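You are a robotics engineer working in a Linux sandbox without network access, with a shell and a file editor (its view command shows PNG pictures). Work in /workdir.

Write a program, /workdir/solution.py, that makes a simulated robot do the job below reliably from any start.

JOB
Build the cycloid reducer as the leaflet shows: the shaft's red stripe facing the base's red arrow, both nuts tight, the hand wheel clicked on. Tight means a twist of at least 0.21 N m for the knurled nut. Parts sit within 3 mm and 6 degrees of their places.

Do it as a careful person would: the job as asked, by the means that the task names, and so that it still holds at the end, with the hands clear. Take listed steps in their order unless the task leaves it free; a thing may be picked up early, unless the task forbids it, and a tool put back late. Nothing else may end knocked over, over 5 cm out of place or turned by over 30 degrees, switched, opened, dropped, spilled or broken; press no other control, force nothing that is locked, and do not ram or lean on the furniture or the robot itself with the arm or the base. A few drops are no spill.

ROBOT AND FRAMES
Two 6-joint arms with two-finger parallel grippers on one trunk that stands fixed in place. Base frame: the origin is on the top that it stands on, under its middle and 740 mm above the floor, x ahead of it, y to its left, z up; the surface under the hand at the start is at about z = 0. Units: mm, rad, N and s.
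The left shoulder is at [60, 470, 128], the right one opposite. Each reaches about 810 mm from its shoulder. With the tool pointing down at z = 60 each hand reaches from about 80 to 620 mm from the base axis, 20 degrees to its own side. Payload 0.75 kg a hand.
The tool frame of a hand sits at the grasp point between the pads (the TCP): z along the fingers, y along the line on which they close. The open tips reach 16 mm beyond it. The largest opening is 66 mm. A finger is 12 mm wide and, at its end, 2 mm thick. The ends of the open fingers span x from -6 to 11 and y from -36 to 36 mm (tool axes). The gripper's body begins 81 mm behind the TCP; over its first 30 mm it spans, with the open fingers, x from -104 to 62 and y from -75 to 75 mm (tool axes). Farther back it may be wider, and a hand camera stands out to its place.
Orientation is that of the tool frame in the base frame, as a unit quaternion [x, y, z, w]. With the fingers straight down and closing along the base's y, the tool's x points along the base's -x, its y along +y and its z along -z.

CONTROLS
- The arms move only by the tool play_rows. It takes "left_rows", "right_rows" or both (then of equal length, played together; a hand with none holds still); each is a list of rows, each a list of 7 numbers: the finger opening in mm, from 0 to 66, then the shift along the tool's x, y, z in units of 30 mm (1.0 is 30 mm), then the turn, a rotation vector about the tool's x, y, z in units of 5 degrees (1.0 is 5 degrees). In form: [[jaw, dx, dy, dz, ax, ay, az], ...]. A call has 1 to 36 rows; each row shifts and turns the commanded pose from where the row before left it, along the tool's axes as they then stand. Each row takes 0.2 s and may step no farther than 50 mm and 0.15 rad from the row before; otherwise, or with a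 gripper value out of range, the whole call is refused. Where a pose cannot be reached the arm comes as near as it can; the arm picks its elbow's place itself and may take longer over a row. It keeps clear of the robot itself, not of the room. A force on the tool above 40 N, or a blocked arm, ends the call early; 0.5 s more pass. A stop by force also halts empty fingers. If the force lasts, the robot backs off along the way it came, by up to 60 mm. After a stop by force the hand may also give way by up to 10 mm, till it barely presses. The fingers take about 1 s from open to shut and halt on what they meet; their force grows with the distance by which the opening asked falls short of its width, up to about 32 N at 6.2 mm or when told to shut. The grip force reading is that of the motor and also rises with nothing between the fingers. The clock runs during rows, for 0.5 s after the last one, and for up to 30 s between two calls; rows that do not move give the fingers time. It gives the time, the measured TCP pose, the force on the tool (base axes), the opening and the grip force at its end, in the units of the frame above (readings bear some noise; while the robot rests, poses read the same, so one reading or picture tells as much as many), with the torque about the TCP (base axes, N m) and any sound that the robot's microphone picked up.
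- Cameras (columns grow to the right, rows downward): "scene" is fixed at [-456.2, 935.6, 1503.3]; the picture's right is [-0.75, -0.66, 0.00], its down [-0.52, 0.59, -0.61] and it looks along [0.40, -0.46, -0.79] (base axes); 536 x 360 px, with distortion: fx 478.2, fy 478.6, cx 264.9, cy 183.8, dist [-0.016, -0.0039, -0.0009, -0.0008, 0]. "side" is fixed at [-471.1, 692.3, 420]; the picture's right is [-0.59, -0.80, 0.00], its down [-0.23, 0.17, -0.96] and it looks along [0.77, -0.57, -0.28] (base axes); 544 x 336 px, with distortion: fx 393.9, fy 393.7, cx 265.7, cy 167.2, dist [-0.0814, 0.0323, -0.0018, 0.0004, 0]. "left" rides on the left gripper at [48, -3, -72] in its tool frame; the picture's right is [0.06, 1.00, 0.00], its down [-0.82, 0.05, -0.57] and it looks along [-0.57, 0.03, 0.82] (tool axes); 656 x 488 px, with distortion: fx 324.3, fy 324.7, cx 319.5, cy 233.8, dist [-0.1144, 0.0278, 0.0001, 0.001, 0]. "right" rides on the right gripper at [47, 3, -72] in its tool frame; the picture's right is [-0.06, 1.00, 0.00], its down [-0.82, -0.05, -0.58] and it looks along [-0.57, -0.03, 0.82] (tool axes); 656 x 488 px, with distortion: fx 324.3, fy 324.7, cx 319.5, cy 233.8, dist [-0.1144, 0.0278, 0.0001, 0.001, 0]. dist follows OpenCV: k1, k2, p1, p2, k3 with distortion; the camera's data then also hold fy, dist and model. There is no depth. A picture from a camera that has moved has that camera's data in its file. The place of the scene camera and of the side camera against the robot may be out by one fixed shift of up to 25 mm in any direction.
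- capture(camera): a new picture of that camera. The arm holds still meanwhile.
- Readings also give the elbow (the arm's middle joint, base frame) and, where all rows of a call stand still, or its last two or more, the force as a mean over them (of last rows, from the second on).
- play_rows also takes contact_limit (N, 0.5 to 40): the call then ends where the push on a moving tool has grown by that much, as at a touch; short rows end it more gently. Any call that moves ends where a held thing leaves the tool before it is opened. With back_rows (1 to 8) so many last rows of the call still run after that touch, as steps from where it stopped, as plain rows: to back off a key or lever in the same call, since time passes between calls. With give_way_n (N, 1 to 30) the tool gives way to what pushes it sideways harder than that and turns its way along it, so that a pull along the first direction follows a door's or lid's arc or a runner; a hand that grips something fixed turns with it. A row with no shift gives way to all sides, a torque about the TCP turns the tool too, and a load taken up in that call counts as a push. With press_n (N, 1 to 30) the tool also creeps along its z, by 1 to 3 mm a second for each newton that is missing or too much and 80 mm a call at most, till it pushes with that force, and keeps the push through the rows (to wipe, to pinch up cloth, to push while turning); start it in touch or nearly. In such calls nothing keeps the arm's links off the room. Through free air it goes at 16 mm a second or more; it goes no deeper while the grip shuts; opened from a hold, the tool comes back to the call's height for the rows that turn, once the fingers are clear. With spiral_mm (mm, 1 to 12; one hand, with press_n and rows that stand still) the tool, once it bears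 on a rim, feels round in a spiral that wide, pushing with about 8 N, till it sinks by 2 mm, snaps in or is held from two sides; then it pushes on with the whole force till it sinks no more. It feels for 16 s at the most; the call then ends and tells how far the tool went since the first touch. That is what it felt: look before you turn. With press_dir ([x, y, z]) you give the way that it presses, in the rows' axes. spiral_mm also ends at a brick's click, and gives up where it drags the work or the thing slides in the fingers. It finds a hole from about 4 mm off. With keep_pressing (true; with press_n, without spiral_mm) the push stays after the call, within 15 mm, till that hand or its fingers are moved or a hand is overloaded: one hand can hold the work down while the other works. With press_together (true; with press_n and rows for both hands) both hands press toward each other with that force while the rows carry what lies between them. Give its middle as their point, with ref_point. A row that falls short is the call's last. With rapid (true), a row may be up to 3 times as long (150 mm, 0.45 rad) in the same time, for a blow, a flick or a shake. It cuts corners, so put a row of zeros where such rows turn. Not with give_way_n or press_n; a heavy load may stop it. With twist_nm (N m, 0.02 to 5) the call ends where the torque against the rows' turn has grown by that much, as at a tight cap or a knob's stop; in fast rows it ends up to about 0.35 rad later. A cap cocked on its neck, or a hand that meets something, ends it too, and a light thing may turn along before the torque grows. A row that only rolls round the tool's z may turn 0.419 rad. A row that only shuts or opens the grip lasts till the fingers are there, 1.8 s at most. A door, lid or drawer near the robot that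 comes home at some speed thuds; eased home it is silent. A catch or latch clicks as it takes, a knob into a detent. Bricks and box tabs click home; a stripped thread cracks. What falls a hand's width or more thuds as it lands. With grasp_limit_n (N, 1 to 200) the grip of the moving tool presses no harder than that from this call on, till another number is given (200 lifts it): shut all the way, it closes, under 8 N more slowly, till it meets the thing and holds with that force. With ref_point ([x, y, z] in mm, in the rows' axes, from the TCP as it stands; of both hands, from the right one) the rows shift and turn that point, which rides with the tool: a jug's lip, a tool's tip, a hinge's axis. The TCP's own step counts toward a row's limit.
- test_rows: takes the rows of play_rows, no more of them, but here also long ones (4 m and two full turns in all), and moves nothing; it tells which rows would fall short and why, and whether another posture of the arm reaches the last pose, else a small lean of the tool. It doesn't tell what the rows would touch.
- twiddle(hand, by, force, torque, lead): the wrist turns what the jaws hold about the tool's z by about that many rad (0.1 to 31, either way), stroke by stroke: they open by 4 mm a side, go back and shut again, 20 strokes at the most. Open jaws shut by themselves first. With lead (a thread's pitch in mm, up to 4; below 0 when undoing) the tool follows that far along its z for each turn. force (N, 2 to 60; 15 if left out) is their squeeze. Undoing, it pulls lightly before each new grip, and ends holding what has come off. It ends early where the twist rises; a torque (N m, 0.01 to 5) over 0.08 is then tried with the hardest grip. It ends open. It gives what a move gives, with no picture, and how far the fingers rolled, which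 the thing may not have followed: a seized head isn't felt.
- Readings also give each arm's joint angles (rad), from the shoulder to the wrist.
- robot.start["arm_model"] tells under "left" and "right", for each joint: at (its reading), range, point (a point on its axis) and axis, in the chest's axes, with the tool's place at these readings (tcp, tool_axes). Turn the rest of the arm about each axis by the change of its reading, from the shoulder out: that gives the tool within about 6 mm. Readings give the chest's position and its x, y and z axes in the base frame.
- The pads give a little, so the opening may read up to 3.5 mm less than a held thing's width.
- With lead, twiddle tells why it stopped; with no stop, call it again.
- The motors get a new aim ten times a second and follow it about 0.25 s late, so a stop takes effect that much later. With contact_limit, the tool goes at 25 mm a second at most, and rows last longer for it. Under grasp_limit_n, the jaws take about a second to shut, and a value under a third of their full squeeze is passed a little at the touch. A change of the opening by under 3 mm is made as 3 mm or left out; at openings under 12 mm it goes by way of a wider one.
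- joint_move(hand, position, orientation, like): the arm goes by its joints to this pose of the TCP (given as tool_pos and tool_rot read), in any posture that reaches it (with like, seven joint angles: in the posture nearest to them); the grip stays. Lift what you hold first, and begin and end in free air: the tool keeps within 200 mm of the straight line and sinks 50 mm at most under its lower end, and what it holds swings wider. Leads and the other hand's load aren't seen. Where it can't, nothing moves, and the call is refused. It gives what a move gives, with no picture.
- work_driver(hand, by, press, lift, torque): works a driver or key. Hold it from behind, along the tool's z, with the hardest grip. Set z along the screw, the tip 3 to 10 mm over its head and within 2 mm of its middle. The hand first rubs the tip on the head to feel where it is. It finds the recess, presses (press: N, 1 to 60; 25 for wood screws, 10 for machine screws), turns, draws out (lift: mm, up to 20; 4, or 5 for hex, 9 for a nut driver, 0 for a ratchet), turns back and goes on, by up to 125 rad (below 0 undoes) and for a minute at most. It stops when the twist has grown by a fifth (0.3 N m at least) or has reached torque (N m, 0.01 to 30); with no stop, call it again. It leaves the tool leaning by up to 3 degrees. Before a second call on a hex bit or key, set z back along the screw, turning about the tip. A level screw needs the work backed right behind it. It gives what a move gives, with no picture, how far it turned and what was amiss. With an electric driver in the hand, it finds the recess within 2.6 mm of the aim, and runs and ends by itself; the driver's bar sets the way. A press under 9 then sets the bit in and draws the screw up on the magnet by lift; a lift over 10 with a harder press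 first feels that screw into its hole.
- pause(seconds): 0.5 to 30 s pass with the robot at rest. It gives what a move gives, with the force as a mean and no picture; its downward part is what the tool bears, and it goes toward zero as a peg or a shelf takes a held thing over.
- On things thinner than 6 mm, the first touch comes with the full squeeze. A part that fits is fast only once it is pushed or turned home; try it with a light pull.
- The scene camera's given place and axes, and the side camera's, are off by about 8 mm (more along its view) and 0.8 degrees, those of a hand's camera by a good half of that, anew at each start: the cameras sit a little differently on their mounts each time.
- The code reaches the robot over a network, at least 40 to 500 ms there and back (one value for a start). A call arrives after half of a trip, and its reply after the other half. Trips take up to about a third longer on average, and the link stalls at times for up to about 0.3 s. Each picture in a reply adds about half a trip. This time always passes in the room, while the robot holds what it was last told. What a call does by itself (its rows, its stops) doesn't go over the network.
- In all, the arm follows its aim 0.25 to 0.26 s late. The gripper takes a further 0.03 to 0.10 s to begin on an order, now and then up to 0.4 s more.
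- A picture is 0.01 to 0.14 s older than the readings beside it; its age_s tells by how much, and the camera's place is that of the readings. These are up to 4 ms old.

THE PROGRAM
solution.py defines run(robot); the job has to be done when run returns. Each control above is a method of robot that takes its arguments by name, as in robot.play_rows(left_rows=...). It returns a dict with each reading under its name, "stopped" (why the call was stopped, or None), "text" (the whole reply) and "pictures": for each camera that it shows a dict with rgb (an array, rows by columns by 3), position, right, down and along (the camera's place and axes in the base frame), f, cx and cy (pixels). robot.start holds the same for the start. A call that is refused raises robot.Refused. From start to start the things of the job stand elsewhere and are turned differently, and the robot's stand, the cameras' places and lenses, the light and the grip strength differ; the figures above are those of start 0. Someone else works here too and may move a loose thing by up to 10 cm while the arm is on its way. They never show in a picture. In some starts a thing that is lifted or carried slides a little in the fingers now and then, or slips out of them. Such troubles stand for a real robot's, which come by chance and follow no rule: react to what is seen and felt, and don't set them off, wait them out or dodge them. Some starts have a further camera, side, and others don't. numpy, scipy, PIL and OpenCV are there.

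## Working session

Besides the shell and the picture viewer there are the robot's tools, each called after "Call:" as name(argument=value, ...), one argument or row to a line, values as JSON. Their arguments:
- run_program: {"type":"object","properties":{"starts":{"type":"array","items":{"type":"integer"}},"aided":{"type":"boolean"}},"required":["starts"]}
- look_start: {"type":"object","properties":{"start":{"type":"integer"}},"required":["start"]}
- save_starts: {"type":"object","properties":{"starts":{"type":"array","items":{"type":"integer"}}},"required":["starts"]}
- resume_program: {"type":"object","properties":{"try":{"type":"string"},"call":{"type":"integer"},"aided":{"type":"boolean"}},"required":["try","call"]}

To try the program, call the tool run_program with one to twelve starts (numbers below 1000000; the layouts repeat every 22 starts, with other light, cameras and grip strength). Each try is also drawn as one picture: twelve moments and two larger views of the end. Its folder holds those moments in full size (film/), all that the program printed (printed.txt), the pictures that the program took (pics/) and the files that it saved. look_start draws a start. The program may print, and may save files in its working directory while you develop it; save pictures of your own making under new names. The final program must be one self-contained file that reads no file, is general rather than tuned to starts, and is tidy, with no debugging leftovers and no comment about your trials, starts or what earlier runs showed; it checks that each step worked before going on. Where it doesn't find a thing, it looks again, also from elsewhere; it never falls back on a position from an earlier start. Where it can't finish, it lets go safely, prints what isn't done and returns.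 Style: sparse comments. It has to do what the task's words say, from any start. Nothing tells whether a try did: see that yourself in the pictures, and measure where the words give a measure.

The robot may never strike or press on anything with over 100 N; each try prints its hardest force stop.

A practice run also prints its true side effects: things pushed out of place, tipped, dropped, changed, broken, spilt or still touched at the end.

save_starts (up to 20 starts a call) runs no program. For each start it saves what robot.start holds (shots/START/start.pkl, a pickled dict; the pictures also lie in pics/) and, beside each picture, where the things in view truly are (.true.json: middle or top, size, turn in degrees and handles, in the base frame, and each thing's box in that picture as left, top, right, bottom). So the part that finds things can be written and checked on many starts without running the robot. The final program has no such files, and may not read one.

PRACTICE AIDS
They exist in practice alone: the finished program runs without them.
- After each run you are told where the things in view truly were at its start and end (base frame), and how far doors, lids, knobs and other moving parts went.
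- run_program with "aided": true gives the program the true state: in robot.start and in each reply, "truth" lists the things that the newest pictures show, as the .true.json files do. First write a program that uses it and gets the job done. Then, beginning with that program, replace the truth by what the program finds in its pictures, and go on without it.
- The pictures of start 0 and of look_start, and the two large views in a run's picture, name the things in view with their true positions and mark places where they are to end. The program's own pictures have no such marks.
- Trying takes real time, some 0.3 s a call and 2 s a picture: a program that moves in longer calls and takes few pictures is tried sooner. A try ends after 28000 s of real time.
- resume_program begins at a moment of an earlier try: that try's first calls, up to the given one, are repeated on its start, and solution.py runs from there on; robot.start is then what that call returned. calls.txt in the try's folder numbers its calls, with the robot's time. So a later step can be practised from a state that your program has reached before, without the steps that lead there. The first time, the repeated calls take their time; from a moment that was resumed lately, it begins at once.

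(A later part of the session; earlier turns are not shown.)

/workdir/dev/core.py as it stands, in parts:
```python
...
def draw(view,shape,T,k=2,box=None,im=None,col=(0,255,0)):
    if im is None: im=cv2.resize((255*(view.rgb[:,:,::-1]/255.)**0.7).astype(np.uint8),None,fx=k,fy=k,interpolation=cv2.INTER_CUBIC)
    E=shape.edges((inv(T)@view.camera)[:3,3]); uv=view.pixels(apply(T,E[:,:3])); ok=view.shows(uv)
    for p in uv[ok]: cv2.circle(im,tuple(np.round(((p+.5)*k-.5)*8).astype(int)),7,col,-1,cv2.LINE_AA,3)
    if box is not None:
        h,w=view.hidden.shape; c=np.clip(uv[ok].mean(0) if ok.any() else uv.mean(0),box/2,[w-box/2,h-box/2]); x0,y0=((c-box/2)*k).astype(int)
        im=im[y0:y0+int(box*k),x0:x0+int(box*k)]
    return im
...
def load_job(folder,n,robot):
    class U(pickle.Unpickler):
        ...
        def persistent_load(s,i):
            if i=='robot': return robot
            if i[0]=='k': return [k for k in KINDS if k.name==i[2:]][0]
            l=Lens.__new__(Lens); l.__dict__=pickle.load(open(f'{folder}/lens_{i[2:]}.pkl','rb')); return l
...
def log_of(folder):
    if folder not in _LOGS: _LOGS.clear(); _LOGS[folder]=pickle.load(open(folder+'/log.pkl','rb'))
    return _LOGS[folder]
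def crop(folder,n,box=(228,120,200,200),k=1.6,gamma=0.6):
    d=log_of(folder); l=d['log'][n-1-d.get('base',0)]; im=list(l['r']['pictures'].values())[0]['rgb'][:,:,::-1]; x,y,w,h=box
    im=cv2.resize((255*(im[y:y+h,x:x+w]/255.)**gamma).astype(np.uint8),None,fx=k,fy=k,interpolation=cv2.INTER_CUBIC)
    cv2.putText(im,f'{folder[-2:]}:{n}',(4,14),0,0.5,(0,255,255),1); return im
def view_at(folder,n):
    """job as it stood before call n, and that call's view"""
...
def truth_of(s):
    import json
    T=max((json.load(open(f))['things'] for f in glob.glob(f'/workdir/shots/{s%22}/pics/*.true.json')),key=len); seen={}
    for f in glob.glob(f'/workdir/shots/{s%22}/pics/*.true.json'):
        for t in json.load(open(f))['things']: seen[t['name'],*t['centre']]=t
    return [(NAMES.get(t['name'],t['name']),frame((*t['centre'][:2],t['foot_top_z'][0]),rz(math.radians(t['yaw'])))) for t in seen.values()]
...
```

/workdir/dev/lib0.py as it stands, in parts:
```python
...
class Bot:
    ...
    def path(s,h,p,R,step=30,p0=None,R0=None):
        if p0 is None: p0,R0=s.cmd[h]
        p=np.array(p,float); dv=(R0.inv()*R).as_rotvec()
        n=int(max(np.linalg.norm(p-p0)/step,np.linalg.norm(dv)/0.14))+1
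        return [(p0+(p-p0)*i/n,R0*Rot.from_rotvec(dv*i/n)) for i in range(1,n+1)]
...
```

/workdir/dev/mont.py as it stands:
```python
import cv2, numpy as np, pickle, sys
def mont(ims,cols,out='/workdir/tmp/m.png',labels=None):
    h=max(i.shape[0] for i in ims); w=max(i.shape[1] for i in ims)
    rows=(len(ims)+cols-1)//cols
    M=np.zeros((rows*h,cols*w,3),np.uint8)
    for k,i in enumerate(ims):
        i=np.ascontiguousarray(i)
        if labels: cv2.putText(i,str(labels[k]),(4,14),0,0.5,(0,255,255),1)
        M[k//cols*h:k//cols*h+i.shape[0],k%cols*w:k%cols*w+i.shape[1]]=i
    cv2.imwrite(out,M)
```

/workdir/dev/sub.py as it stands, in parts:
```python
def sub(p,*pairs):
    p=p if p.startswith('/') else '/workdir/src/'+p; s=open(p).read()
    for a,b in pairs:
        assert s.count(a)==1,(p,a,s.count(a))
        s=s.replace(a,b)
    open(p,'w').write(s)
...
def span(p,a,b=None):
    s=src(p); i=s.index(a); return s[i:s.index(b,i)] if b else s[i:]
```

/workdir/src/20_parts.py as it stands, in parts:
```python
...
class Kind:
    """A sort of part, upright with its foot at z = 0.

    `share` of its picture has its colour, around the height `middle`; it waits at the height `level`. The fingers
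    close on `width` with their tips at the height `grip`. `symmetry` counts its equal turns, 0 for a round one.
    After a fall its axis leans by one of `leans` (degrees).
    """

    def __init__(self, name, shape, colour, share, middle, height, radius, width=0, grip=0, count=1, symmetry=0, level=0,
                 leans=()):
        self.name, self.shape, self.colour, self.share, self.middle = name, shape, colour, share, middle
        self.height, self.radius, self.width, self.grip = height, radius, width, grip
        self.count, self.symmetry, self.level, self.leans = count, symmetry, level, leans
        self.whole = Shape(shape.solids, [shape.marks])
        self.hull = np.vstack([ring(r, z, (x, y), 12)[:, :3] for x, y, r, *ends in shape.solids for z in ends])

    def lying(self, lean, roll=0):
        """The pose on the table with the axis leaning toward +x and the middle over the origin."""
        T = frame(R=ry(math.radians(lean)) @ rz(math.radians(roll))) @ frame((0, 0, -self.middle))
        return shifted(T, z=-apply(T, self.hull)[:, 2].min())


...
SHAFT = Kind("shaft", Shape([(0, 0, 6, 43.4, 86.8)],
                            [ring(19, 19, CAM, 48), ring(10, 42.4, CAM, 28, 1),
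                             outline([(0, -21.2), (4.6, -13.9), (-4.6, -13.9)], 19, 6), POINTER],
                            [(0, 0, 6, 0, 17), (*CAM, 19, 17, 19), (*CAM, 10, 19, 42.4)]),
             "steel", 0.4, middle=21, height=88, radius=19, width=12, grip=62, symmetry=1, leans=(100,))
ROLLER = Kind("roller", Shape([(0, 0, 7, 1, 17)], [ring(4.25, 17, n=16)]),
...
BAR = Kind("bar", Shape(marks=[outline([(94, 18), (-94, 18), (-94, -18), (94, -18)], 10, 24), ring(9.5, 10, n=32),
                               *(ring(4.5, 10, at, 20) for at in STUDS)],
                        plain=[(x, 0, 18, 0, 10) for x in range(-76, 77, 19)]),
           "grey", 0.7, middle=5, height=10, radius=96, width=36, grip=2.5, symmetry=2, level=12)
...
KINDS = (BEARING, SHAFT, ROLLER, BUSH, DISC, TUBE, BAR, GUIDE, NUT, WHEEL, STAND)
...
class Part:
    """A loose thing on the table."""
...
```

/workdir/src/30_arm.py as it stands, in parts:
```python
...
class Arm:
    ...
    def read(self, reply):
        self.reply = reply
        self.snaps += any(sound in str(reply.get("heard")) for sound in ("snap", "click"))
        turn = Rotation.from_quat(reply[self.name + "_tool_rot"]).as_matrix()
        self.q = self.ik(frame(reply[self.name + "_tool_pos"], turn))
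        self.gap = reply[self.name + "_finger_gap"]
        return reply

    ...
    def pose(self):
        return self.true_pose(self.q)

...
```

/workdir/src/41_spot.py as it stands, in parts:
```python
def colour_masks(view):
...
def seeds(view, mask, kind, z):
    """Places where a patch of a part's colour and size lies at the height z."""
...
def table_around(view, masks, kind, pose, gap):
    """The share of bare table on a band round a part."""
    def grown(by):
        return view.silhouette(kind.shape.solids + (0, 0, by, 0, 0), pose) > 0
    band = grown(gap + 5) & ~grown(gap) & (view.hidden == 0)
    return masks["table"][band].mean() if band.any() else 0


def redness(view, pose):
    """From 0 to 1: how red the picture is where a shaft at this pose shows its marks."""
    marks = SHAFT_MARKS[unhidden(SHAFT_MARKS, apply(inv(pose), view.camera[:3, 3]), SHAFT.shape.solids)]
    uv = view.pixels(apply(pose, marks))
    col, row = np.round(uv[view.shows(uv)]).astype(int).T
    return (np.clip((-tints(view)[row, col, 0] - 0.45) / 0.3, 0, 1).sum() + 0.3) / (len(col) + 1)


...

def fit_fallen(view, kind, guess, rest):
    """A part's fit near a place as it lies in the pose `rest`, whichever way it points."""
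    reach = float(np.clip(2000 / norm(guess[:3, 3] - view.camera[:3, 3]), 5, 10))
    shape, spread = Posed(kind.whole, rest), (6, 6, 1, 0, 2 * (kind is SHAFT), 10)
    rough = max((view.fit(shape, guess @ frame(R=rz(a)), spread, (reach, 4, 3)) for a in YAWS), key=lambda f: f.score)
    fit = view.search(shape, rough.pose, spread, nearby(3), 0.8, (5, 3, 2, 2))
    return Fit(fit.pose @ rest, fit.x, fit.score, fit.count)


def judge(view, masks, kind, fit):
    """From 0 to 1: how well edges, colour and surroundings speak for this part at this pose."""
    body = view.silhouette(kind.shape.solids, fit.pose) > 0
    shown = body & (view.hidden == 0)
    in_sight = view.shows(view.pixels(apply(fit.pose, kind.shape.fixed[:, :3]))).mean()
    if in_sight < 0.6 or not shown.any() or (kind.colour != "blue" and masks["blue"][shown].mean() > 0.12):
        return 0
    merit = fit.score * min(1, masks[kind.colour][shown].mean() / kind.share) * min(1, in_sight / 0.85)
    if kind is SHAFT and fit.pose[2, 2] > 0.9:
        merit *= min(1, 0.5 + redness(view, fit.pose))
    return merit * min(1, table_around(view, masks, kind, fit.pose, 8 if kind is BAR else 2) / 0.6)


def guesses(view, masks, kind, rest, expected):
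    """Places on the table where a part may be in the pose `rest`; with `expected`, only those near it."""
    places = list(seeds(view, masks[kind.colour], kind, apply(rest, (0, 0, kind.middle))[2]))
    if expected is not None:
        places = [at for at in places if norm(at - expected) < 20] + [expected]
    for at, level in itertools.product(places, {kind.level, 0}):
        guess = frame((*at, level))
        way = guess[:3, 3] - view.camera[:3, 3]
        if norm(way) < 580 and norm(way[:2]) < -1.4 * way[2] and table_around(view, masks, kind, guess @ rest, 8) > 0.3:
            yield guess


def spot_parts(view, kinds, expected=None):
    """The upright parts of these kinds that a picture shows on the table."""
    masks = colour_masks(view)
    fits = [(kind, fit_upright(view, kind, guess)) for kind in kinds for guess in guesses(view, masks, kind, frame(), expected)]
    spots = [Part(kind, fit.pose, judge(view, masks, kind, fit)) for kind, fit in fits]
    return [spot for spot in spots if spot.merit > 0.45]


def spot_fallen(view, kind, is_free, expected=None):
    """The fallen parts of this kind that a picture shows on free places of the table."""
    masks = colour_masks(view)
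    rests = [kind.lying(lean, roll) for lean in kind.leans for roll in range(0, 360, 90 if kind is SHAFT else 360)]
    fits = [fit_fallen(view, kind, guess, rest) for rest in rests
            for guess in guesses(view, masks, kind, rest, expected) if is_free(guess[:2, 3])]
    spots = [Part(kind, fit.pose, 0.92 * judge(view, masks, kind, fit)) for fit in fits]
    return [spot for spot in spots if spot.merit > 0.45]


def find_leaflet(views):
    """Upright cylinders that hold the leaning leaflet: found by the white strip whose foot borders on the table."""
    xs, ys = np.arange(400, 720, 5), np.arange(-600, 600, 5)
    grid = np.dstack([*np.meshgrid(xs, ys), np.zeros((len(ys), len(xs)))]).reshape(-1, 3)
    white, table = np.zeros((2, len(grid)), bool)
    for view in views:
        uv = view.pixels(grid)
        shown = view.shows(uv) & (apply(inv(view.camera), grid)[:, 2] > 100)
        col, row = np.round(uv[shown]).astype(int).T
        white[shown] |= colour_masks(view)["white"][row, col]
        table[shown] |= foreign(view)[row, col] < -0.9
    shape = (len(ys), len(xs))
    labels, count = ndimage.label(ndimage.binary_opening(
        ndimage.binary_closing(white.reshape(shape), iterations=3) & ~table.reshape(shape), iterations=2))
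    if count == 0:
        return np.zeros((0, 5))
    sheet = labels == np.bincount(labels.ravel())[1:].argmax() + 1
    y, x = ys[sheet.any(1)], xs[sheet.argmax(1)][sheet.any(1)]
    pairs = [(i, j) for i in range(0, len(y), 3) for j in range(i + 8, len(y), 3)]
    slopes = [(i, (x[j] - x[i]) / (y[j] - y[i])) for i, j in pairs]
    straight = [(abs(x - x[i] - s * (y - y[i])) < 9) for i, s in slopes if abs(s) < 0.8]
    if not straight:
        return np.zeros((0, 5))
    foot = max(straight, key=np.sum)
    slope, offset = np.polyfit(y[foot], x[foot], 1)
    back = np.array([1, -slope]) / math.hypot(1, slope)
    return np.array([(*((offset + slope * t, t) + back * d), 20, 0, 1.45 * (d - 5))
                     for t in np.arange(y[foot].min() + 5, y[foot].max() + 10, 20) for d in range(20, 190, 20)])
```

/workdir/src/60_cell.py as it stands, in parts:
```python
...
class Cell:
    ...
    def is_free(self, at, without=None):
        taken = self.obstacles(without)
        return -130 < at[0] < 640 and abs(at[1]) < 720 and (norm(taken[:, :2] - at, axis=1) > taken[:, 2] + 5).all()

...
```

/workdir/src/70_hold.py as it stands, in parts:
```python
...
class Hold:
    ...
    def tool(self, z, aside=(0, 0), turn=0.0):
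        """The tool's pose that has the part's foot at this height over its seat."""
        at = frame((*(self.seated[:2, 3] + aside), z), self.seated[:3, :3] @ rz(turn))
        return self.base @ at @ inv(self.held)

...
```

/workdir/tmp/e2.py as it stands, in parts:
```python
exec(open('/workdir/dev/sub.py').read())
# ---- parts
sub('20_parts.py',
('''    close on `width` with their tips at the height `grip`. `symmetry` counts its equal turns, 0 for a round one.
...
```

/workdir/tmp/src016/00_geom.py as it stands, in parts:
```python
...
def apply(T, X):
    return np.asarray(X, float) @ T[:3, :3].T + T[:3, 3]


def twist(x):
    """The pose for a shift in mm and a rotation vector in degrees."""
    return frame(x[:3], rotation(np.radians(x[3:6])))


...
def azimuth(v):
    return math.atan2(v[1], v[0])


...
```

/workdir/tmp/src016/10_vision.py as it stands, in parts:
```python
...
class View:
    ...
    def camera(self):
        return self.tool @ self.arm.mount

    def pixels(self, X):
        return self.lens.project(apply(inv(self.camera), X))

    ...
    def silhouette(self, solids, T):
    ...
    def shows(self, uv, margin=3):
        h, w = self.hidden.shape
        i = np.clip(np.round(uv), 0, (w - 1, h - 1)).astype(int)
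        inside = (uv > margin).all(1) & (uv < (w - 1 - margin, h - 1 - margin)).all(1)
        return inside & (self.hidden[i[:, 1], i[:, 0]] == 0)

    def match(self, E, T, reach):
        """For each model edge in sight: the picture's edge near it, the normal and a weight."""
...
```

```bash
cd /workdir && cat > tmp/a8.py <<'E'
import sys; sys.path.insert(0,'/workdir/dev')
from core import *
f='runs/016_start106'; d=log_of(f); ims=[]
caps=[i+1 for i,l in enumerate(d['log']) if l['name']=='capture' and i>54][:8]
for n in caps:
    job,v=view_at(f,n)
    uv=v.pixels(np.array([[160.,98,10]]))[0]
    print(n,v.arm.name,v.camera[:3,3],uv,v.shows(uv[None]))
    M=colour_masks(v)
    rest=SHAFT.lying(100)
    print('  seeds',[s.round() for s in seeds(v,M['steel'],SHAFT,apply(rest,(0,0,21))[2]) if norm(s-(160,98))<80], [g[:2,3].round() for g in guesses(v,M,SHAFT,rest,None) if norm(g[:2,3]-(160,98))<80])
    x,y=np.clip(uv,70,(656-70,488-70)).astype(int)
    a=cv2.resize(v.rgb[y-70:y+70,x-70:x+70,::-1],None,fx=2,fy=2,interpolation=cv2.INTER_CUBIC)
    b=cv2.resize(np.dstack([M['steel'],M['table'],M['blue']])[y-70:y+70,x-70:x+70].astype(np.uint8)*200,None,fx=2,fy=2,interpolation=cv2.INTER_NEAREST)
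    ims.append(np.vstack([a,b]))
cv2.imwrite('tmp/v.png',np.hstack(ims[:6]))
E
python tmp/a8.py; grep -n "" runs/016_start106/notes.txt | tail -30
```

```text
58 left [199.26 111.15 331.67] [269.33 122.36] [ True]
  seeds [array([157., 101.])] [array([157., 101.])]
60 left [220.1  103.15 330.47] [278.2  178.42] [ True]
  seeds [array([155., 101.])] [array([155., 101.])]
62 left [298.07 127.68 325.43] [393.36 -52.39] [False]
  seeds [] []
64 left [139.86 235.67 331.32] [292.12 259.5 ] [ True]
  seeds [array([157.,  96.])] [array([157.,  96.])]
67 right [184.93 -70.6  342.25] [455.71 151.3 ] [ True]
  seeds [array([160., 102.])] [array([160., 102.])]
69 right [ 345.96 -584.02  338.05] [684.7  447.31] [False]
  seeds [] []
71 right [ 334.98 -407.61  338.79] [867.21  48.12] [False]
  seeds [] []
73 right [ 339.13 -223.14  339.45] [ 502.71 -358.6 ] [False]
  seeds [] []
22:[35] pick bearing left [315.  10.] off [0.03 0.55 0.89] score 0.79 0.81
23:[36]     settle [1.03 0.49] -0.33 [ 0.09 -0.12 -0.01]
24:[37]     settle [-1.19 -0.68] -0.87 [0.03 0.09 0.1 ]
25:[38]     settle [-1.26 -0.52] -0.47 [0.06 0.13 0.1 ]
26:[39]     settle [-0.28 -0.53] 0.36 [-0.03  0.14  0.1 ]
27:[40]   miss [-0.33 -0.28 -0.3  -0.15  0.01 -0.09] gap 28.8 force 32.9
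28:[42]   held [ 0.02  0.   -1.68  0.2  -0.3   0.  ] 0.94 118
29:[42]   base [-0.19  0.37  0.31  0.24 -0.11 -0.02] 0.75 206
30:[42]   foot [-0.2  -1.86 28.5 ] [-4.9, 5.9, -3.4]
31:[42]   lined up [-0.2  -1.86 28.5 ] cost 8.4
32:[43]     settle [ 0.39 -0.03] -1.74 [-0.2  -0.01  0.29]
33:[45]   held [ 0.15 -0.01 -0.21 -0.13 -0.34  0.  ] 0.91 119
34:[45]   base [ 0.13  0.49  0.35 -0.16 -0.16  0.18] 0.71 190
35:[45]   foot [-0.41 -0.17 14.53] [-0.5, 3.7, -1.5]
36:[47] == state 47
37:[49] pick shaft left [240. -10.] off [-3.23  0.26 -0.69] score 0.82 0.83
38:[50]     settle [-0.67 -1.41] 0.75 [ 0.15 -0.05  0.02]
39:[51]     settle [-0.32 -1.46] -1.01 [-0.63 -0.02  0.37]
40:[52]     settle [ 0.6  -0.89] -0.72 [-0.31  0.11  0.13]
41:[53]   miss [-0.3   0.81  0.77  0.12 -0.07 -0.12] gap 11.0 force 32.6
42:[54] STOP time_s: 165.7 | left_force: [0.5, -1.5, 1.1] | left_wrist_torque: [0.03, 0.13, 0.0] | right_force: [-0.5, 0.1, 0.1] | right_wrist_torque: [-0.03, 0.0, 0.0] | left joints allow a turn about the tool's z of: [1.745, -4.363] | stopped in row 15 (left hand): the held thing left the tool; the commanded pose is now the measured one
43:[54] TROUBLE the left arm was stopped on its way: stopped in row 15 (left hand): the held thing left the tool; the commanded pose is now the measured one
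44:[54] == state 54
45:[103] TROUBLE no shaft was found
46:[103] == state 103
47:[138] TROUBLE no shaft was found
48:[138] == state 138
49:[173] TROUBLE no shaft was found
50:[173] == state 173
51:[209] TROUBLE no shaft was found
```

View /workdir/tmp/v.png

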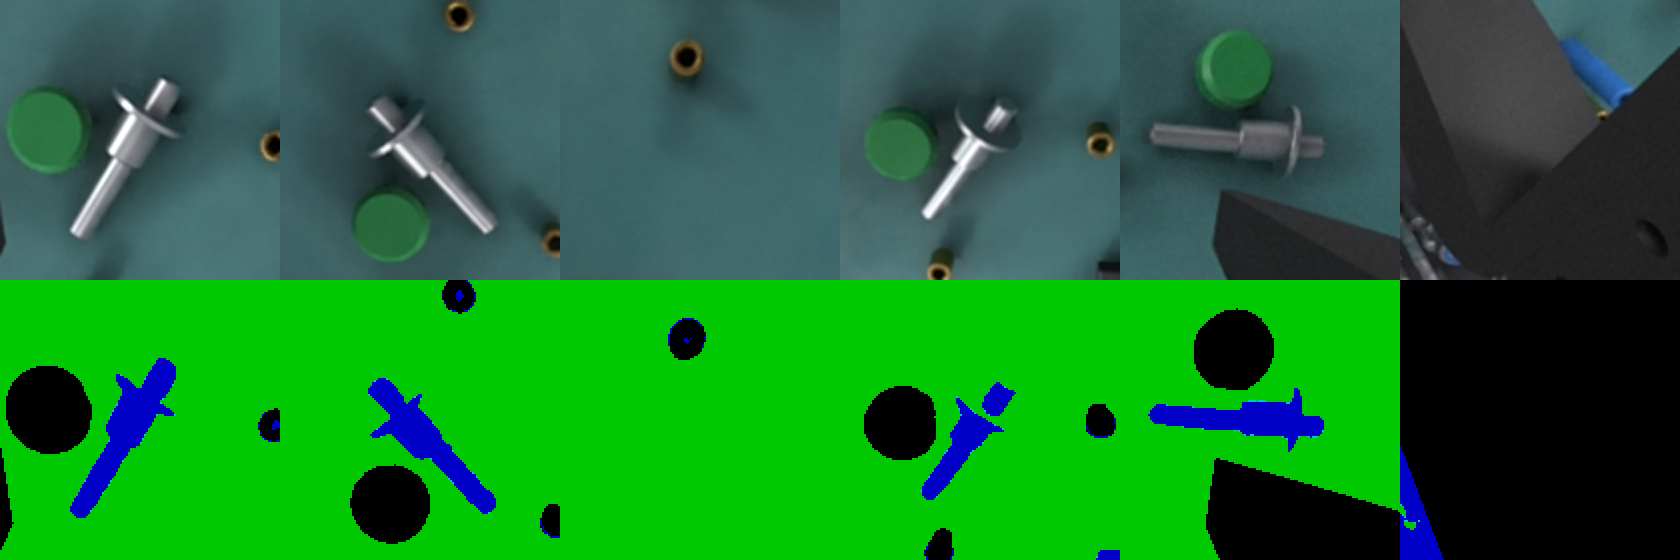

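```bash
cd /workdir && cat > tmp/a8.py <<'E'
import sys; sys.path.insert(0,'/workdir/dev')
from core import *
f='runs/016_start106'; d=log_of(f); ims=[]
for n in (58,60,64,67):
    job,v=view_at(f,n)
    M=colour_masks(v); F=[]
    for roll in range(0,360,90):
        rest=SHAFT.lying(100,roll)
        for g in guesses(v,M,SHAFT,rest,None):
            if norm(g[:2,3]-(160,98))<30:
                ft=fit_fallen(v,SHAFT,g,rest); F.append(ft)
                p=Part(SHAFT,ft.pose); print(n,roll,p.at,round(p.lean),round(math.degrees(azimuth(p.pose[:2,2]))),ft.x,round(ft.score,2),ft.count,round(judge(v,M,SHAFT,ft),2))
    ft=max(F,key=lambda f:f.score); ims.append(draw(v,SHAFT.whole,ft.pose,3,box=130))
cv2.imwrite('tmp/v.png',np.hstack(ims[:6]))
E
python tmp/a8.py
```

```text
58 0 [156.04 101.21] 98 -10 [ 0.02  0.11 -0.01  0.   -0.07  0.02] 0.45 298 0.33
58 90 [156.45 101.37] 98 -10 [ 0.02  0.07 -0.02  0.   -0.07  0.01] 0.44 299 0.33
58 180 [150.28  97.97] 101 18 [-4.45  0.2  -0.12  0.    1.51  1.98] 0.34 232 0.29
58 270 [155.31  97.64] 98 -10 [ 0.05 -3.21 -0.01  0.   -0.1   0.01] 0.47 287 0.34
60 0 [155.92 102.07] 102 -9 [-0.13  0.89 -0.01  0.    0.28  0.08] 0.44 295 0.33
60 90 [156.88 104.23] 102 -9 [-0.16  3.87 -0.    0.    0.33 -0.01] 0.43 298 0.33
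60 180 [155.88 101.95] 102 -9 [-0.16  4.89 -0.    0.    0.29 -0.13] 0.45 297 0.33
60 270 [154.71 104.52] 98 45 [ 1.98  0.77  0.04  0.   -2.06  4.45] 0.34 262 0.31
64 0 [155.15  94.94] 99 -81 [-0.2  -1.11  0.1   0.   -1.81 -4.17] 0.32 200 0.3
64 90 [157.69  95.05] 101 168 [-0.69 -0.45 -0.06  0.    0.66  0.42] 0.29 241 0.2
64 180 [157.8  94.7] 100 168 [-0.17  1.12 -0.01  0.    0.26  0.51] 0.28 231 0.19
64 270 [157.49  93.98] 101 168 [-0.05 -0.41  0.03  0.    0.61  0.3 ] 0.4 276 0.28
67 0 [164.52 103.78] 104 -103 [-0.62 -0.08 -0.51  0.    0.85 -0.03] 0.5 294 0.5
67 90 [162.   103.33] 103 -101 [-1.1   0.82 -0.66  0.    1.56 -1.82] 0.56 277 0.56
67 180 [156.23 103.57] 103 -18 [-0.37  0.09 -0.05  0.    0.97  0.29] 0.42 219 0.34
67 270 [162.2  104.59] 106 -102 [-1.07 -0.23 -0.69  0.    2.16 -0.24] 0.54 296 0.54
```

View /workdir/tmp/v.png

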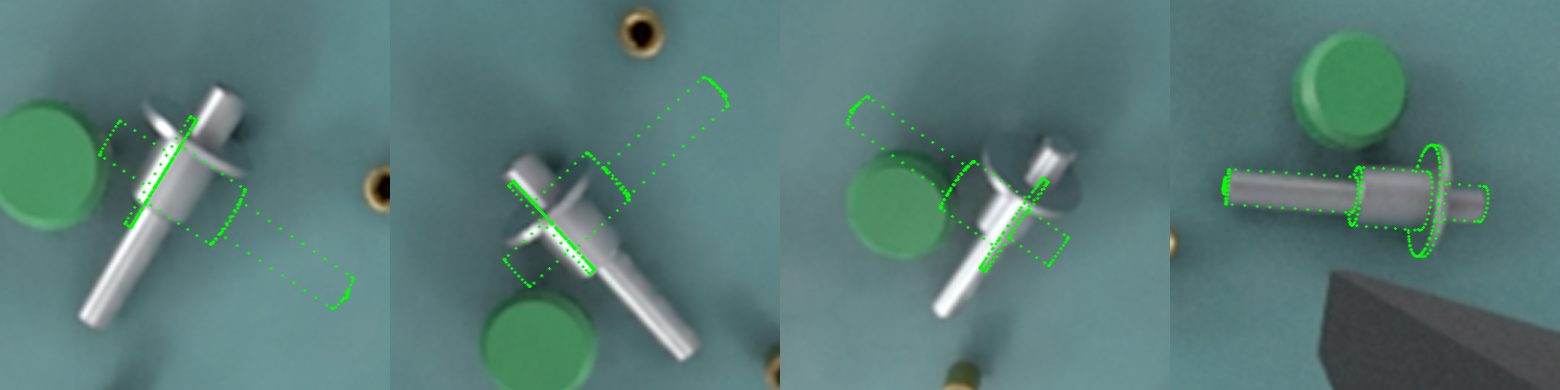

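```bash
cd /workdir && python - <<'E'
import sys; sys.path.insert(0,'/workdir/dev')
from core import *
import json
f='runs/016_start106'
a=crop(f,49,(178,60,300,300),2); b=crop(f,35,(178,60,300,300),2)
cv2.imwrite('tmp/v.png',np.hstack([a,b]))
for t in truth_of(106): print(t[0] if isinstance(t[0],str) else t[0].name,t[1][:3,3])
E
ls runs/016_start106 | head -30
```

```text
reducer base [345. -23.   0.]
bearing [440. 149.   0.]
shaft [ 82. 331.   0.]
roller [  59. -318.    0.]
roller [ 190. -259.    0.]
roller [221. -58.   0.]
roller [ 435. -172.    0.]
roller [ 246. -507.    0.]
roller [216. 125.   0.]
roller [ 268. -338.    0.]
roller [162.  17.   0.]
bush [284. 393.   0.]
disc [356. 295.   0.]
tube [ 215. -113.    0.]
tube [222. 412.   0.]
bar [ 340. -260.   12.]
calls.txt
film
film.png
job103.pkl
job138.pkl
job173.pkl
job32.pkl
job47.pkl
job54.pkl
lens_left.pkl
lens_right.pkl
log.pkl
notes.txt
pics
printed.txt
solution.py
```

View /workdir/tmp/v.png

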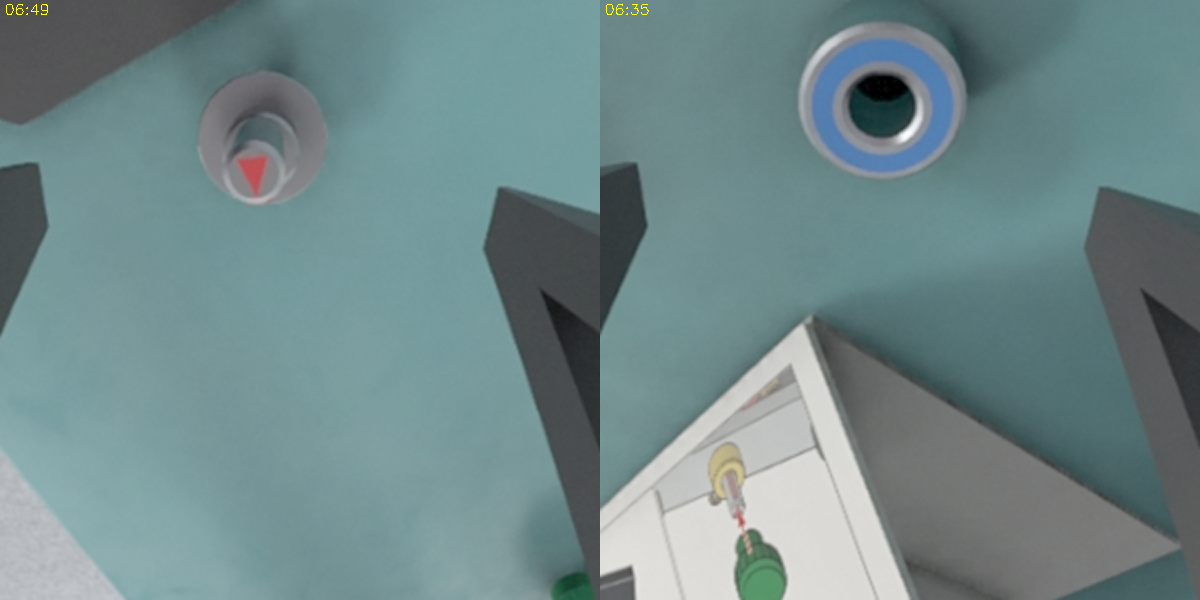

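```bash
cd /workdir && cat dev/sub.py && cat > tmp/e3.py <<'E'
exec(open('/workdir/dev/sub.py').read())
s=open('src/41_spot.py').read()
a=s.index('def fit_fallen'); b=s.index('def judge')
s=s[:a]+'''def fit_fallen(view, evidence, kind, guess, rest):
    """The pose in which a part, lying as in `rest` near a place, covers the most of what speaks for it."""
    def pose(x):
        return guess @ twist((*x[:2], 0, 0, 0, x[2])) @ rest

    def covered(x):
        return evidence[view.silhouette(kind.shape.solids, pose(x)) > 0].sum()

    def climb(x):
        best, moves = covered(x), np.vstack([np.diag((1, 1, 45 / kind.height ** 0.7)) * s for s in (1, -1)])
        for step in (4, 2, 1, 0.5):
            for _ in range(5):
                gain, move = max(((covered(x + step * m) - best, m) for m in moves), key=lambda pair: pair[0])
                if gain <= 0:
                    break
                x, best = x + step * move, best + gain
        return x

    starts = [max((np.array([0, 0, a + b]) for b in range(0, 90, 10)), key=covered) for a in range(0, 360, 90)]
    return pose(max((climb(x) for x in starts), key=covered))


def agreement(view, masks, kind, pose):
    """From 0 to 1: how well a part at this pose accounts for a patch on the table."""
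    body = (view.silhouette(kind.shape.solids, pose) > 0) & (view.hidden == 0)
    around = view.silhouette(kind.shape.solids + (0, 0, 8, -8, 8), pose) > 0
    return (body & ~masks["table"]).sum() / ((body | around & masks[kind.colour]).sum() + 1)


'''+s[b:]
open('src/41_spot.py','w').write(s)
E
python tmp/e3.py; cat > tmp/a8.py <<'E'
import sys; sys.path.insert(0,'/workdir/dev')
from core import *
f='runs/016_start106'; d=log_of(f); ims=[]
for n in (58,60,64,67):
    job,v=view_at(f,n)
    M=colour_masks(v); F=[]
    ev=np.where(M['steel'],1,np.where(M['table'],-1,0.3*(v.hidden==0)))
    for roll in range(0,360,90):
        rest=SHAFT.lying(100,roll)
        for g in guesses(v,M,SHAFT,rest,None):
            if norm(g[:2,3]-(160,98))<30:
                t=time.time(); T=fit_fallen(v,ev,SHAFT,g,rest); t=time.time()-t
                ft=v.fit(SHAFT.whole,T,(.7,.7,.7,1,1,0),(2,2)); F.append((agreement(v,M,SHAFT,T),T))
                p=Part(SHAFT,T); print(n,roll,p.at,apply(T,(0,0,66)),round(math.degrees(azimuth(p.pose[:2,2]))),round(ft.score,2),ft.count,round(judge(v,M,SHAFT,ft),2),'agree',round(F[-1][0],2),round(t,2))
    T=max(F,key=lambda f:f[0])[1]; ims.append(draw(v,SHAFT.whole,T,3,box=130))
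cv2.imwrite('tmp/v.png',np.hstack(ims[:6]))
E
python tmp/a8.py
```

```text
def sub(p,*pairs):
    p=p if p.startswith('/') else '/workdir/src/'+p; s=open(p).read()
    for a,b in pairs:
        assert s.count(a)==1,(p,a,s.count(a))
        s=s.replace(a,b)
    open(p,'w').write(s)
def src(p): return open('/workdir/src/'+p).read()
def span(p,a,b=None):
    s=src(p); i=s.index(a); return s[i:s.index(b,i)] if b else s[i:]
58 0 [159.76 106.15] [151.48  62.62   9.91] -101 0.28 218 0.28 agree 0.76 0.27
58 90 [158.76 106.15] [150.48  62.62  12.87] -101 0.22 230 0.22 agree 0.74 0.26
58 180 [157.26 107.15] [149.72  63.48   9.91] -100 0.25 212 0.25 agree 0.7 0.22
58 270 [158.76 106.15] [149.58  62.8    9.32] -102 0.23 211 0.23 agree 0.75 0.26
60 0 [159.1  106.65] [150.66  63.14   9.91] -101 0.39 217 0.39 agree 0.77 0.23
60 90 [158.6  106.65] [151.81  62.86  12.87] -99 0.5 229 0.5 agree 0.75 0.23
60 180 [157.1  105.65] [149.41  62.     9.91] -100 0.24 214 0.24 agree 0.71 0.22
60 270 [159.1  106.65] [149.92  63.29   9.32] -102 0.28 209 0.28 agree 0.77 0.21
64 0 [160.36 104.17] [151.18  60.82   9.91] -102 0.16 202 0.16 agree 0.59 0.26
64 90 [160.36 106.67] [151.18  63.32  12.87] -102 0.33 209 0.33 agree 0.59 0.22
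64 180 [158.36 103.17] [149.92  59.67   9.91] -101 0.13 200 0.13 agree 0.57 0.22
64 270 [159.36 106.17] [151.66  62.53   9.32] -100 0.25 201 0.25 agree 0.58 0.21
67 0 [163.43 103.4 ] [154.4   60.02   9.91] -102 0.45 292 0.45 agree 0.73 0.27
67 90 [162.43 103.4 ] [153.4   60.02  12.87] -102 0.47 276 0.47 agree 0.72 0.21
67 180 [159.93 104.9 ] [154.64  60.9    9.91] -97 0.46 291 0.46 agree 0.69 0.23
67 270 [161.93 103.4 ] [154.23  59.76   9.32] -100 0.51 295 0.51 agree 0.73 0.25
```

View /workdir/tmp/v.png

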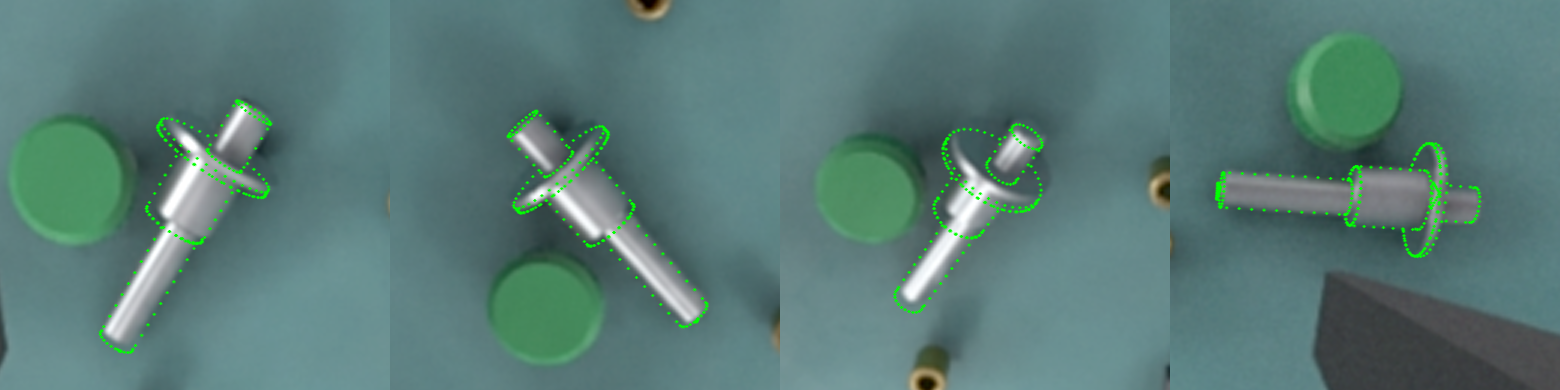

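```bash
cd /workdir && cat > tmp/e3.py <<'E'
exec(open('/workdir/dev/sub.py').read())
sub('20_parts.py',("symmetry=1, leans=(100,))","symmetry=1, leans=(100.6, 103.2, 100.6, 98.2))"),
 ("After a fall its axis leans by one of `leans` (degrees).","After a fall its axis leans by one of `leans` (degrees), each a quarter roll on from the last."))
sub('41_spot.py',(span('41_spot.py','def spot_fallen','def find_leaflet'),'''def spot_fallen(view, kind, is_free, expected=None):
    """The fallen parts of this kind that a picture shows on free places of the table."""
    masks = colour_masks(view)
    evidence = np.select([masks[kind.colour], masks["table"], view.hidden == 0], [1, -1, 0.3])
    poses = [fit_fallen(view, evidence, kind, guess, rest) for rest in (kind.lying(lean, 90 * i) for i, lean in enumerate(kind.leans))
             for guess in guesses(view, masks, kind, rest, expected) if is_free(guess[:2, 3])]
    spots = [Part(kind, pose, agreement(view, masks, kind, pose) * judge(view, masks, kind, pose)) for pose in poses]
    return [spot for spot in spots if spot.merit > 0.45]


'''),
(span('41_spot.py','def judge','def guesses'),'''def judge(view, masks, kind, pose):
    """From 0 to 1: how well colour and surroundings speak for this part at this pose."""
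    shown = (view.silhouette(kind.shape.solids, pose) > 0) & (view.hidden == 0)
    in_sight = view.shows(view.pixels(apply(pose, kind.shape.fixed[:, :3]))).mean()
    if in_sight < 0.6 or not shown.any() or (kind.colour != "blue" and masks["blue"][shown].mean() > 0.12):
        return 0
    merit = min(1, masks[kind.colour][shown].mean() / kind.share) * min(1, in_sight / 0.85)
    if kind is SHAFT and pose[2, 2] > 0.9:
        merit *= min(1, 0.5 + redness(view, pose))
    return merit * min(1, table_around(view, masks, kind, pose, 8 if kind is BAR else 2) / 0.6)


'''),("Part(kind, fit.pose, judge(view, masks, kind, fit)) for kind","Part(kind, fit.pose, fit.score * judge(view, masks, kind, fit.pose)) for kind"))
E
python tmp/e3.py; cat > tmp/a9.py <<'E'
import sys; sys.path.insert(0,'/workdir/dev')
from core import *
for s in sys.argv[1:]:
    f=f'runs/016_start{s}'; d=log_of(f)
    for line in open(f+'/notes.txt'):
        m=re.match(r'\[(\d+)\] pick (\w+) (\w+) \[\s*(\S+)\s+(\S+)\s*\]',line)
        if not m: continue
        n=int(m[1]); job,v=view_at(f,n); kind=[k for k in KINDS if k.name==m[2]][0]
        if not kind.leans: continue
        ps=[p for p in job.loose if p.kind is kind]
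        p=min(ps,key=lambda p:norm(p.at-v.tool[:2,3])); M=colour_masks(v)
        U=spot_parts(v,[kind],p.at); F=spot_fallen(v,kind,lambda a:True,p.at)
        if not U: print(s,n,kind.name,'none'); continue
        u=max(U,key=lambda s:s.merit); o=f'{s} {n} {kind.name:8s} up {u.merit:.2f} agree {agreement(v,M,kind,u.pose):.2f}'
        for lean in sorted({round(x.lean,-1) for x in F}):
            x=max((x for x in F if round(x.lean,-1)==lean),key=lambda s:s.merit)
            o+=f' | {lean:.0f} merit {x.merit:.2f} edge {v.fit(kind.whole,x.pose,(1.5,1.5,.5,2,2,0),(4,3,2,2)).score:.2f}'
        print(o,flush=True)
E
(OMP_NUM_THREADS=1 python tmp/a9.py 94 95 100 > tmp/o1.txt 2>&1 &  OMP_NUM_THREADS=1 python tmp/a9.py 101 103 104 > tmp/o2.txt 2>&1; wait); cat tmp/o1.txt tmp/o2.txt | sort -k3,3 -k5,5
```

```text
                         ~~~~~~~~~~~~~~~~~~~~~~~~~~~~~~~~~~~^^^
                         ~~~~~~~~~~~~~~~~~~~~~~~~~~~~~~~~~~~^^^
                       ~~~~~~~^^^^^
                       ~~~~~~~^^^^^
    job=load_job(folder,m,None)
    job=load_job(folder,m,None)
101 35 bearing  up 0.88 agree 0.77 | 90 merit 0.83 edge 0.31
94 35 bearing  up 0.88 agree 0.73 | 90 merit 0.78 edge 0.33
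101 206 bush     up 0.95 agree 0.93 | 90 merit 0.87 edge 0.25
94 222 bush     up 0.97 agree 0.81 | 90 merit 0.71 edge 0.16
IndexError: list index out of range
IndexError: list index out of range
    job=U(open(f'{folder}/job{n}.pkl','rb')).load(); del job._l
    job=U(open(f'{folder}/job{n}.pkl','rb')).load(); del job._l
    n=int(m[1]); job,v=view_at(f,n); kind=[k for k in KINDS if k.name==m[2]][0]
    n=int(m[1]); job,v=view_at(f,n); kind=[k for k in KINDS if k.name==m[2]][0]
  File "/workdir/dev/core.py", line 126, in view_at
  File "/workdir/dev/core.py", line 126, in view_at
  File "/workdir/dev/core.py", line 61, in persistent_load
  File "/workdir/dev/core.py", line 61, in persistent_load
  File "/workdir/dev/core.py", line 63, in load_job
  File "/workdir/dev/core.py", line 63, in load_job
  File "/workdir/tmp/a9.py", line 8, in <module>
  File "/workdir/tmp/a9.py", line 8, in <module>
Traceback (most recent call last):
Traceback (most recent call last):
101 113 roller   up 0.80 agree 0.93 | 90 merit 0.84 edge 0.19
94 188 roller   up 0.81 agree 0.93 | 90 merit 0.81 edge 0.19
101 166 roller   up 0.84 agree 0.92 | 90 merit 0.79 edge 0.19
94 101 roller   up 0.84 agree 0.93 | 90 merit 0.81 edge 0.21
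101 134 roller   up 0.86 agree 0.95 | 90 merit 0.89 edge 0.33
101 65 roller   up 0.86 agree 0.92 | 90 merit 0.79 edge 0.17
101 80 roller   up 0.86 agree 0.93 | 90 merit 0.79 edge 0.17
101 97 roller   up 0.86 agree 0.94 | 90 merit 0.83 edge 0.27
94 119 roller   up 0.86 agree 0.93 | 90 merit 0.80 edge 0.17
94 135 roller   up 0.86 agree 0.93 | 90 merit 0.79 edge 0.19
94 151 roller   up 0.86 agree 0.92 | 90 merit 0.81 edge 0.15
94 204 roller   up 0.88 agree 0.94 | 90 merit 0.75 edge 0.16
94 84 roller   up 0.89 agree 0.92 | 90 merit 0.81 edge 0.23
101 184 roller   up 0.92 agree 0.96 | 90 merit 0.90 edge 0.48
94 168 roller   up 0.92 agree 0.93 | 90 merit 0.81 edge 0.21
101 152 roller   up 0.94 agree 0.94 | 90 merit 0.89 edge 0.28
101 48 shaft    up 0.69 agree 0.88 | 100 merit 0.61 edge 0.22
94 55 shaft    up 0.78 agree 0.81
94 299 tube     up 0.79 agree 0.95 | 90 merit 0.60 edge 0.20
94 279 tube     up 0.85 agree 0.96 | 90 merit 0.60 edge 0.22
101 253 tube     up 0.95 agree 0.96 | 90 merit 0.63 edge 0.08
101 273 tube     up 0.96 agree 0.97 | 90 merit 0.64 edge 0.08
94 315 tube     up 0.97 agree 0.95 | 90 merit 0.63 edge 0.10
```

```bash
cd /workdir && sed -i "s/\[k for k in KINDS if k.name==i\[2:\]\]/[k for k in (*KINDS,REST) if k.name==i[2:]]/" dev/core.py; ls runs | tr '\n' ' '; echo; grep -l "left the tool" runs/*/notes.txt runs/*/printed.txt 2>/dev/null; for f in runs/*/notes.txt; do echo $f $(grep -c "  miss" $f); done | awk '$2>0' | tr '\n' ';'
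```

```text
003_start8 004_start8 005_start8 006_start8 007_start12 007_start19 007_start2 008_start12 008_start19 009_start22 009_start23 009_start25 009_start26 009_start27 009_start31 009_start32 009_start36 009_start39 009_start42 010_start19 011_start19 012_start19 013_start44 013_start49 013_start52 013_start57 013_start61 013_start65 014_start49 014_start57 015_start49 015_start61 016_start100 016_start101 016_start103 016_start104 016_start106 016_start107 016_start89 016_start90 016_start94 016_start95 016_start96 016_start99 
runs/013_start65/notes.txt
runs/016_start106/notes.txt
runs/010_start19/notes.txt 5;runs/013_start44/notes.txt 2;runs/013_start49/notes.txt 19;runs/013_start52/notes.txt 19;runs/013_start57/notes.txt 15;runs/013_start61/notes.txt 24;runs/013_start65/notes.txt 18;runs/015_start49/notes.txt 9;runs/015_start61/notes.txt 2;runs/016_start100/notes.txt 20;runs/016_start101/notes.txt 19;runs/016_start103/notes.txt 20;runs/016_start104/notes.txt 22;runs/016_start106/notes.txt 2;runs/016_start107/notes.txt 20;runs/016_start90/notes.txt 21;runs/016_start94/notes.txt 22;runs/016_start95/notes.txt 21;runs/016_start96/notes.txt 19;runs/016_start99/notes.txt 19;
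```

```bash
cd /workdir && python - <<'E'
import glob,re
for f in sorted(glob.glob('runs/01[2-6]*/notes.txt')):
    kind=None; first=False
    for l in open(f):
        m=re.match(r'\[(\d+)\] pick (\w+)',l)
        if m: kind=m[2]; first=True
        m=re.match(r'\[(\d+)\]   held \[(.*?)\] (\S+)',l)
        if m:
            x=[float(v) for v in m[2].split()]
            if first and (abs(x[2])>2.5 or abs(x[4])>4): print(f[5:-10],m[1],kind,x,m[3])
            first=False
E
```

```text
013_start61 584 wheel [-0.74, 0.24, 0.43, -0.02, -6.21, 0.0] 0.51
013_start65 429 tube [-2.17, -0.09, -10.3, -0.21, 0.56, 0.0] 0.81
016_start100 212 roller [0.86, -0.03, 0.23, -0.1, -4.24, 0.0] 0.97
016_start100 425 nut [0.08, -0.03, -0.19, -0.03, 4.07, 0.0] 0.78
016_start103 357 nut [0.85, -0.04, -0.3, 0.09, 4.25, 0.0] 0.82
016_start107 450 nut [-0.4, -0.0, -0.87, 0.01, 4.39, 0.0] 0.71
016_start94 407 nut [1.21, 0.1, 1.02, -0.02, -17.1, 0.0] 0.82
016_start94 420 nut [0.71, 0.1, -0.69, 0.14, 4.04, 0.0] 0.76
016_start95 490 wheel [-0.28, 0.09, 4.76, -0.11, 0.8, 0.0] 0.79
```

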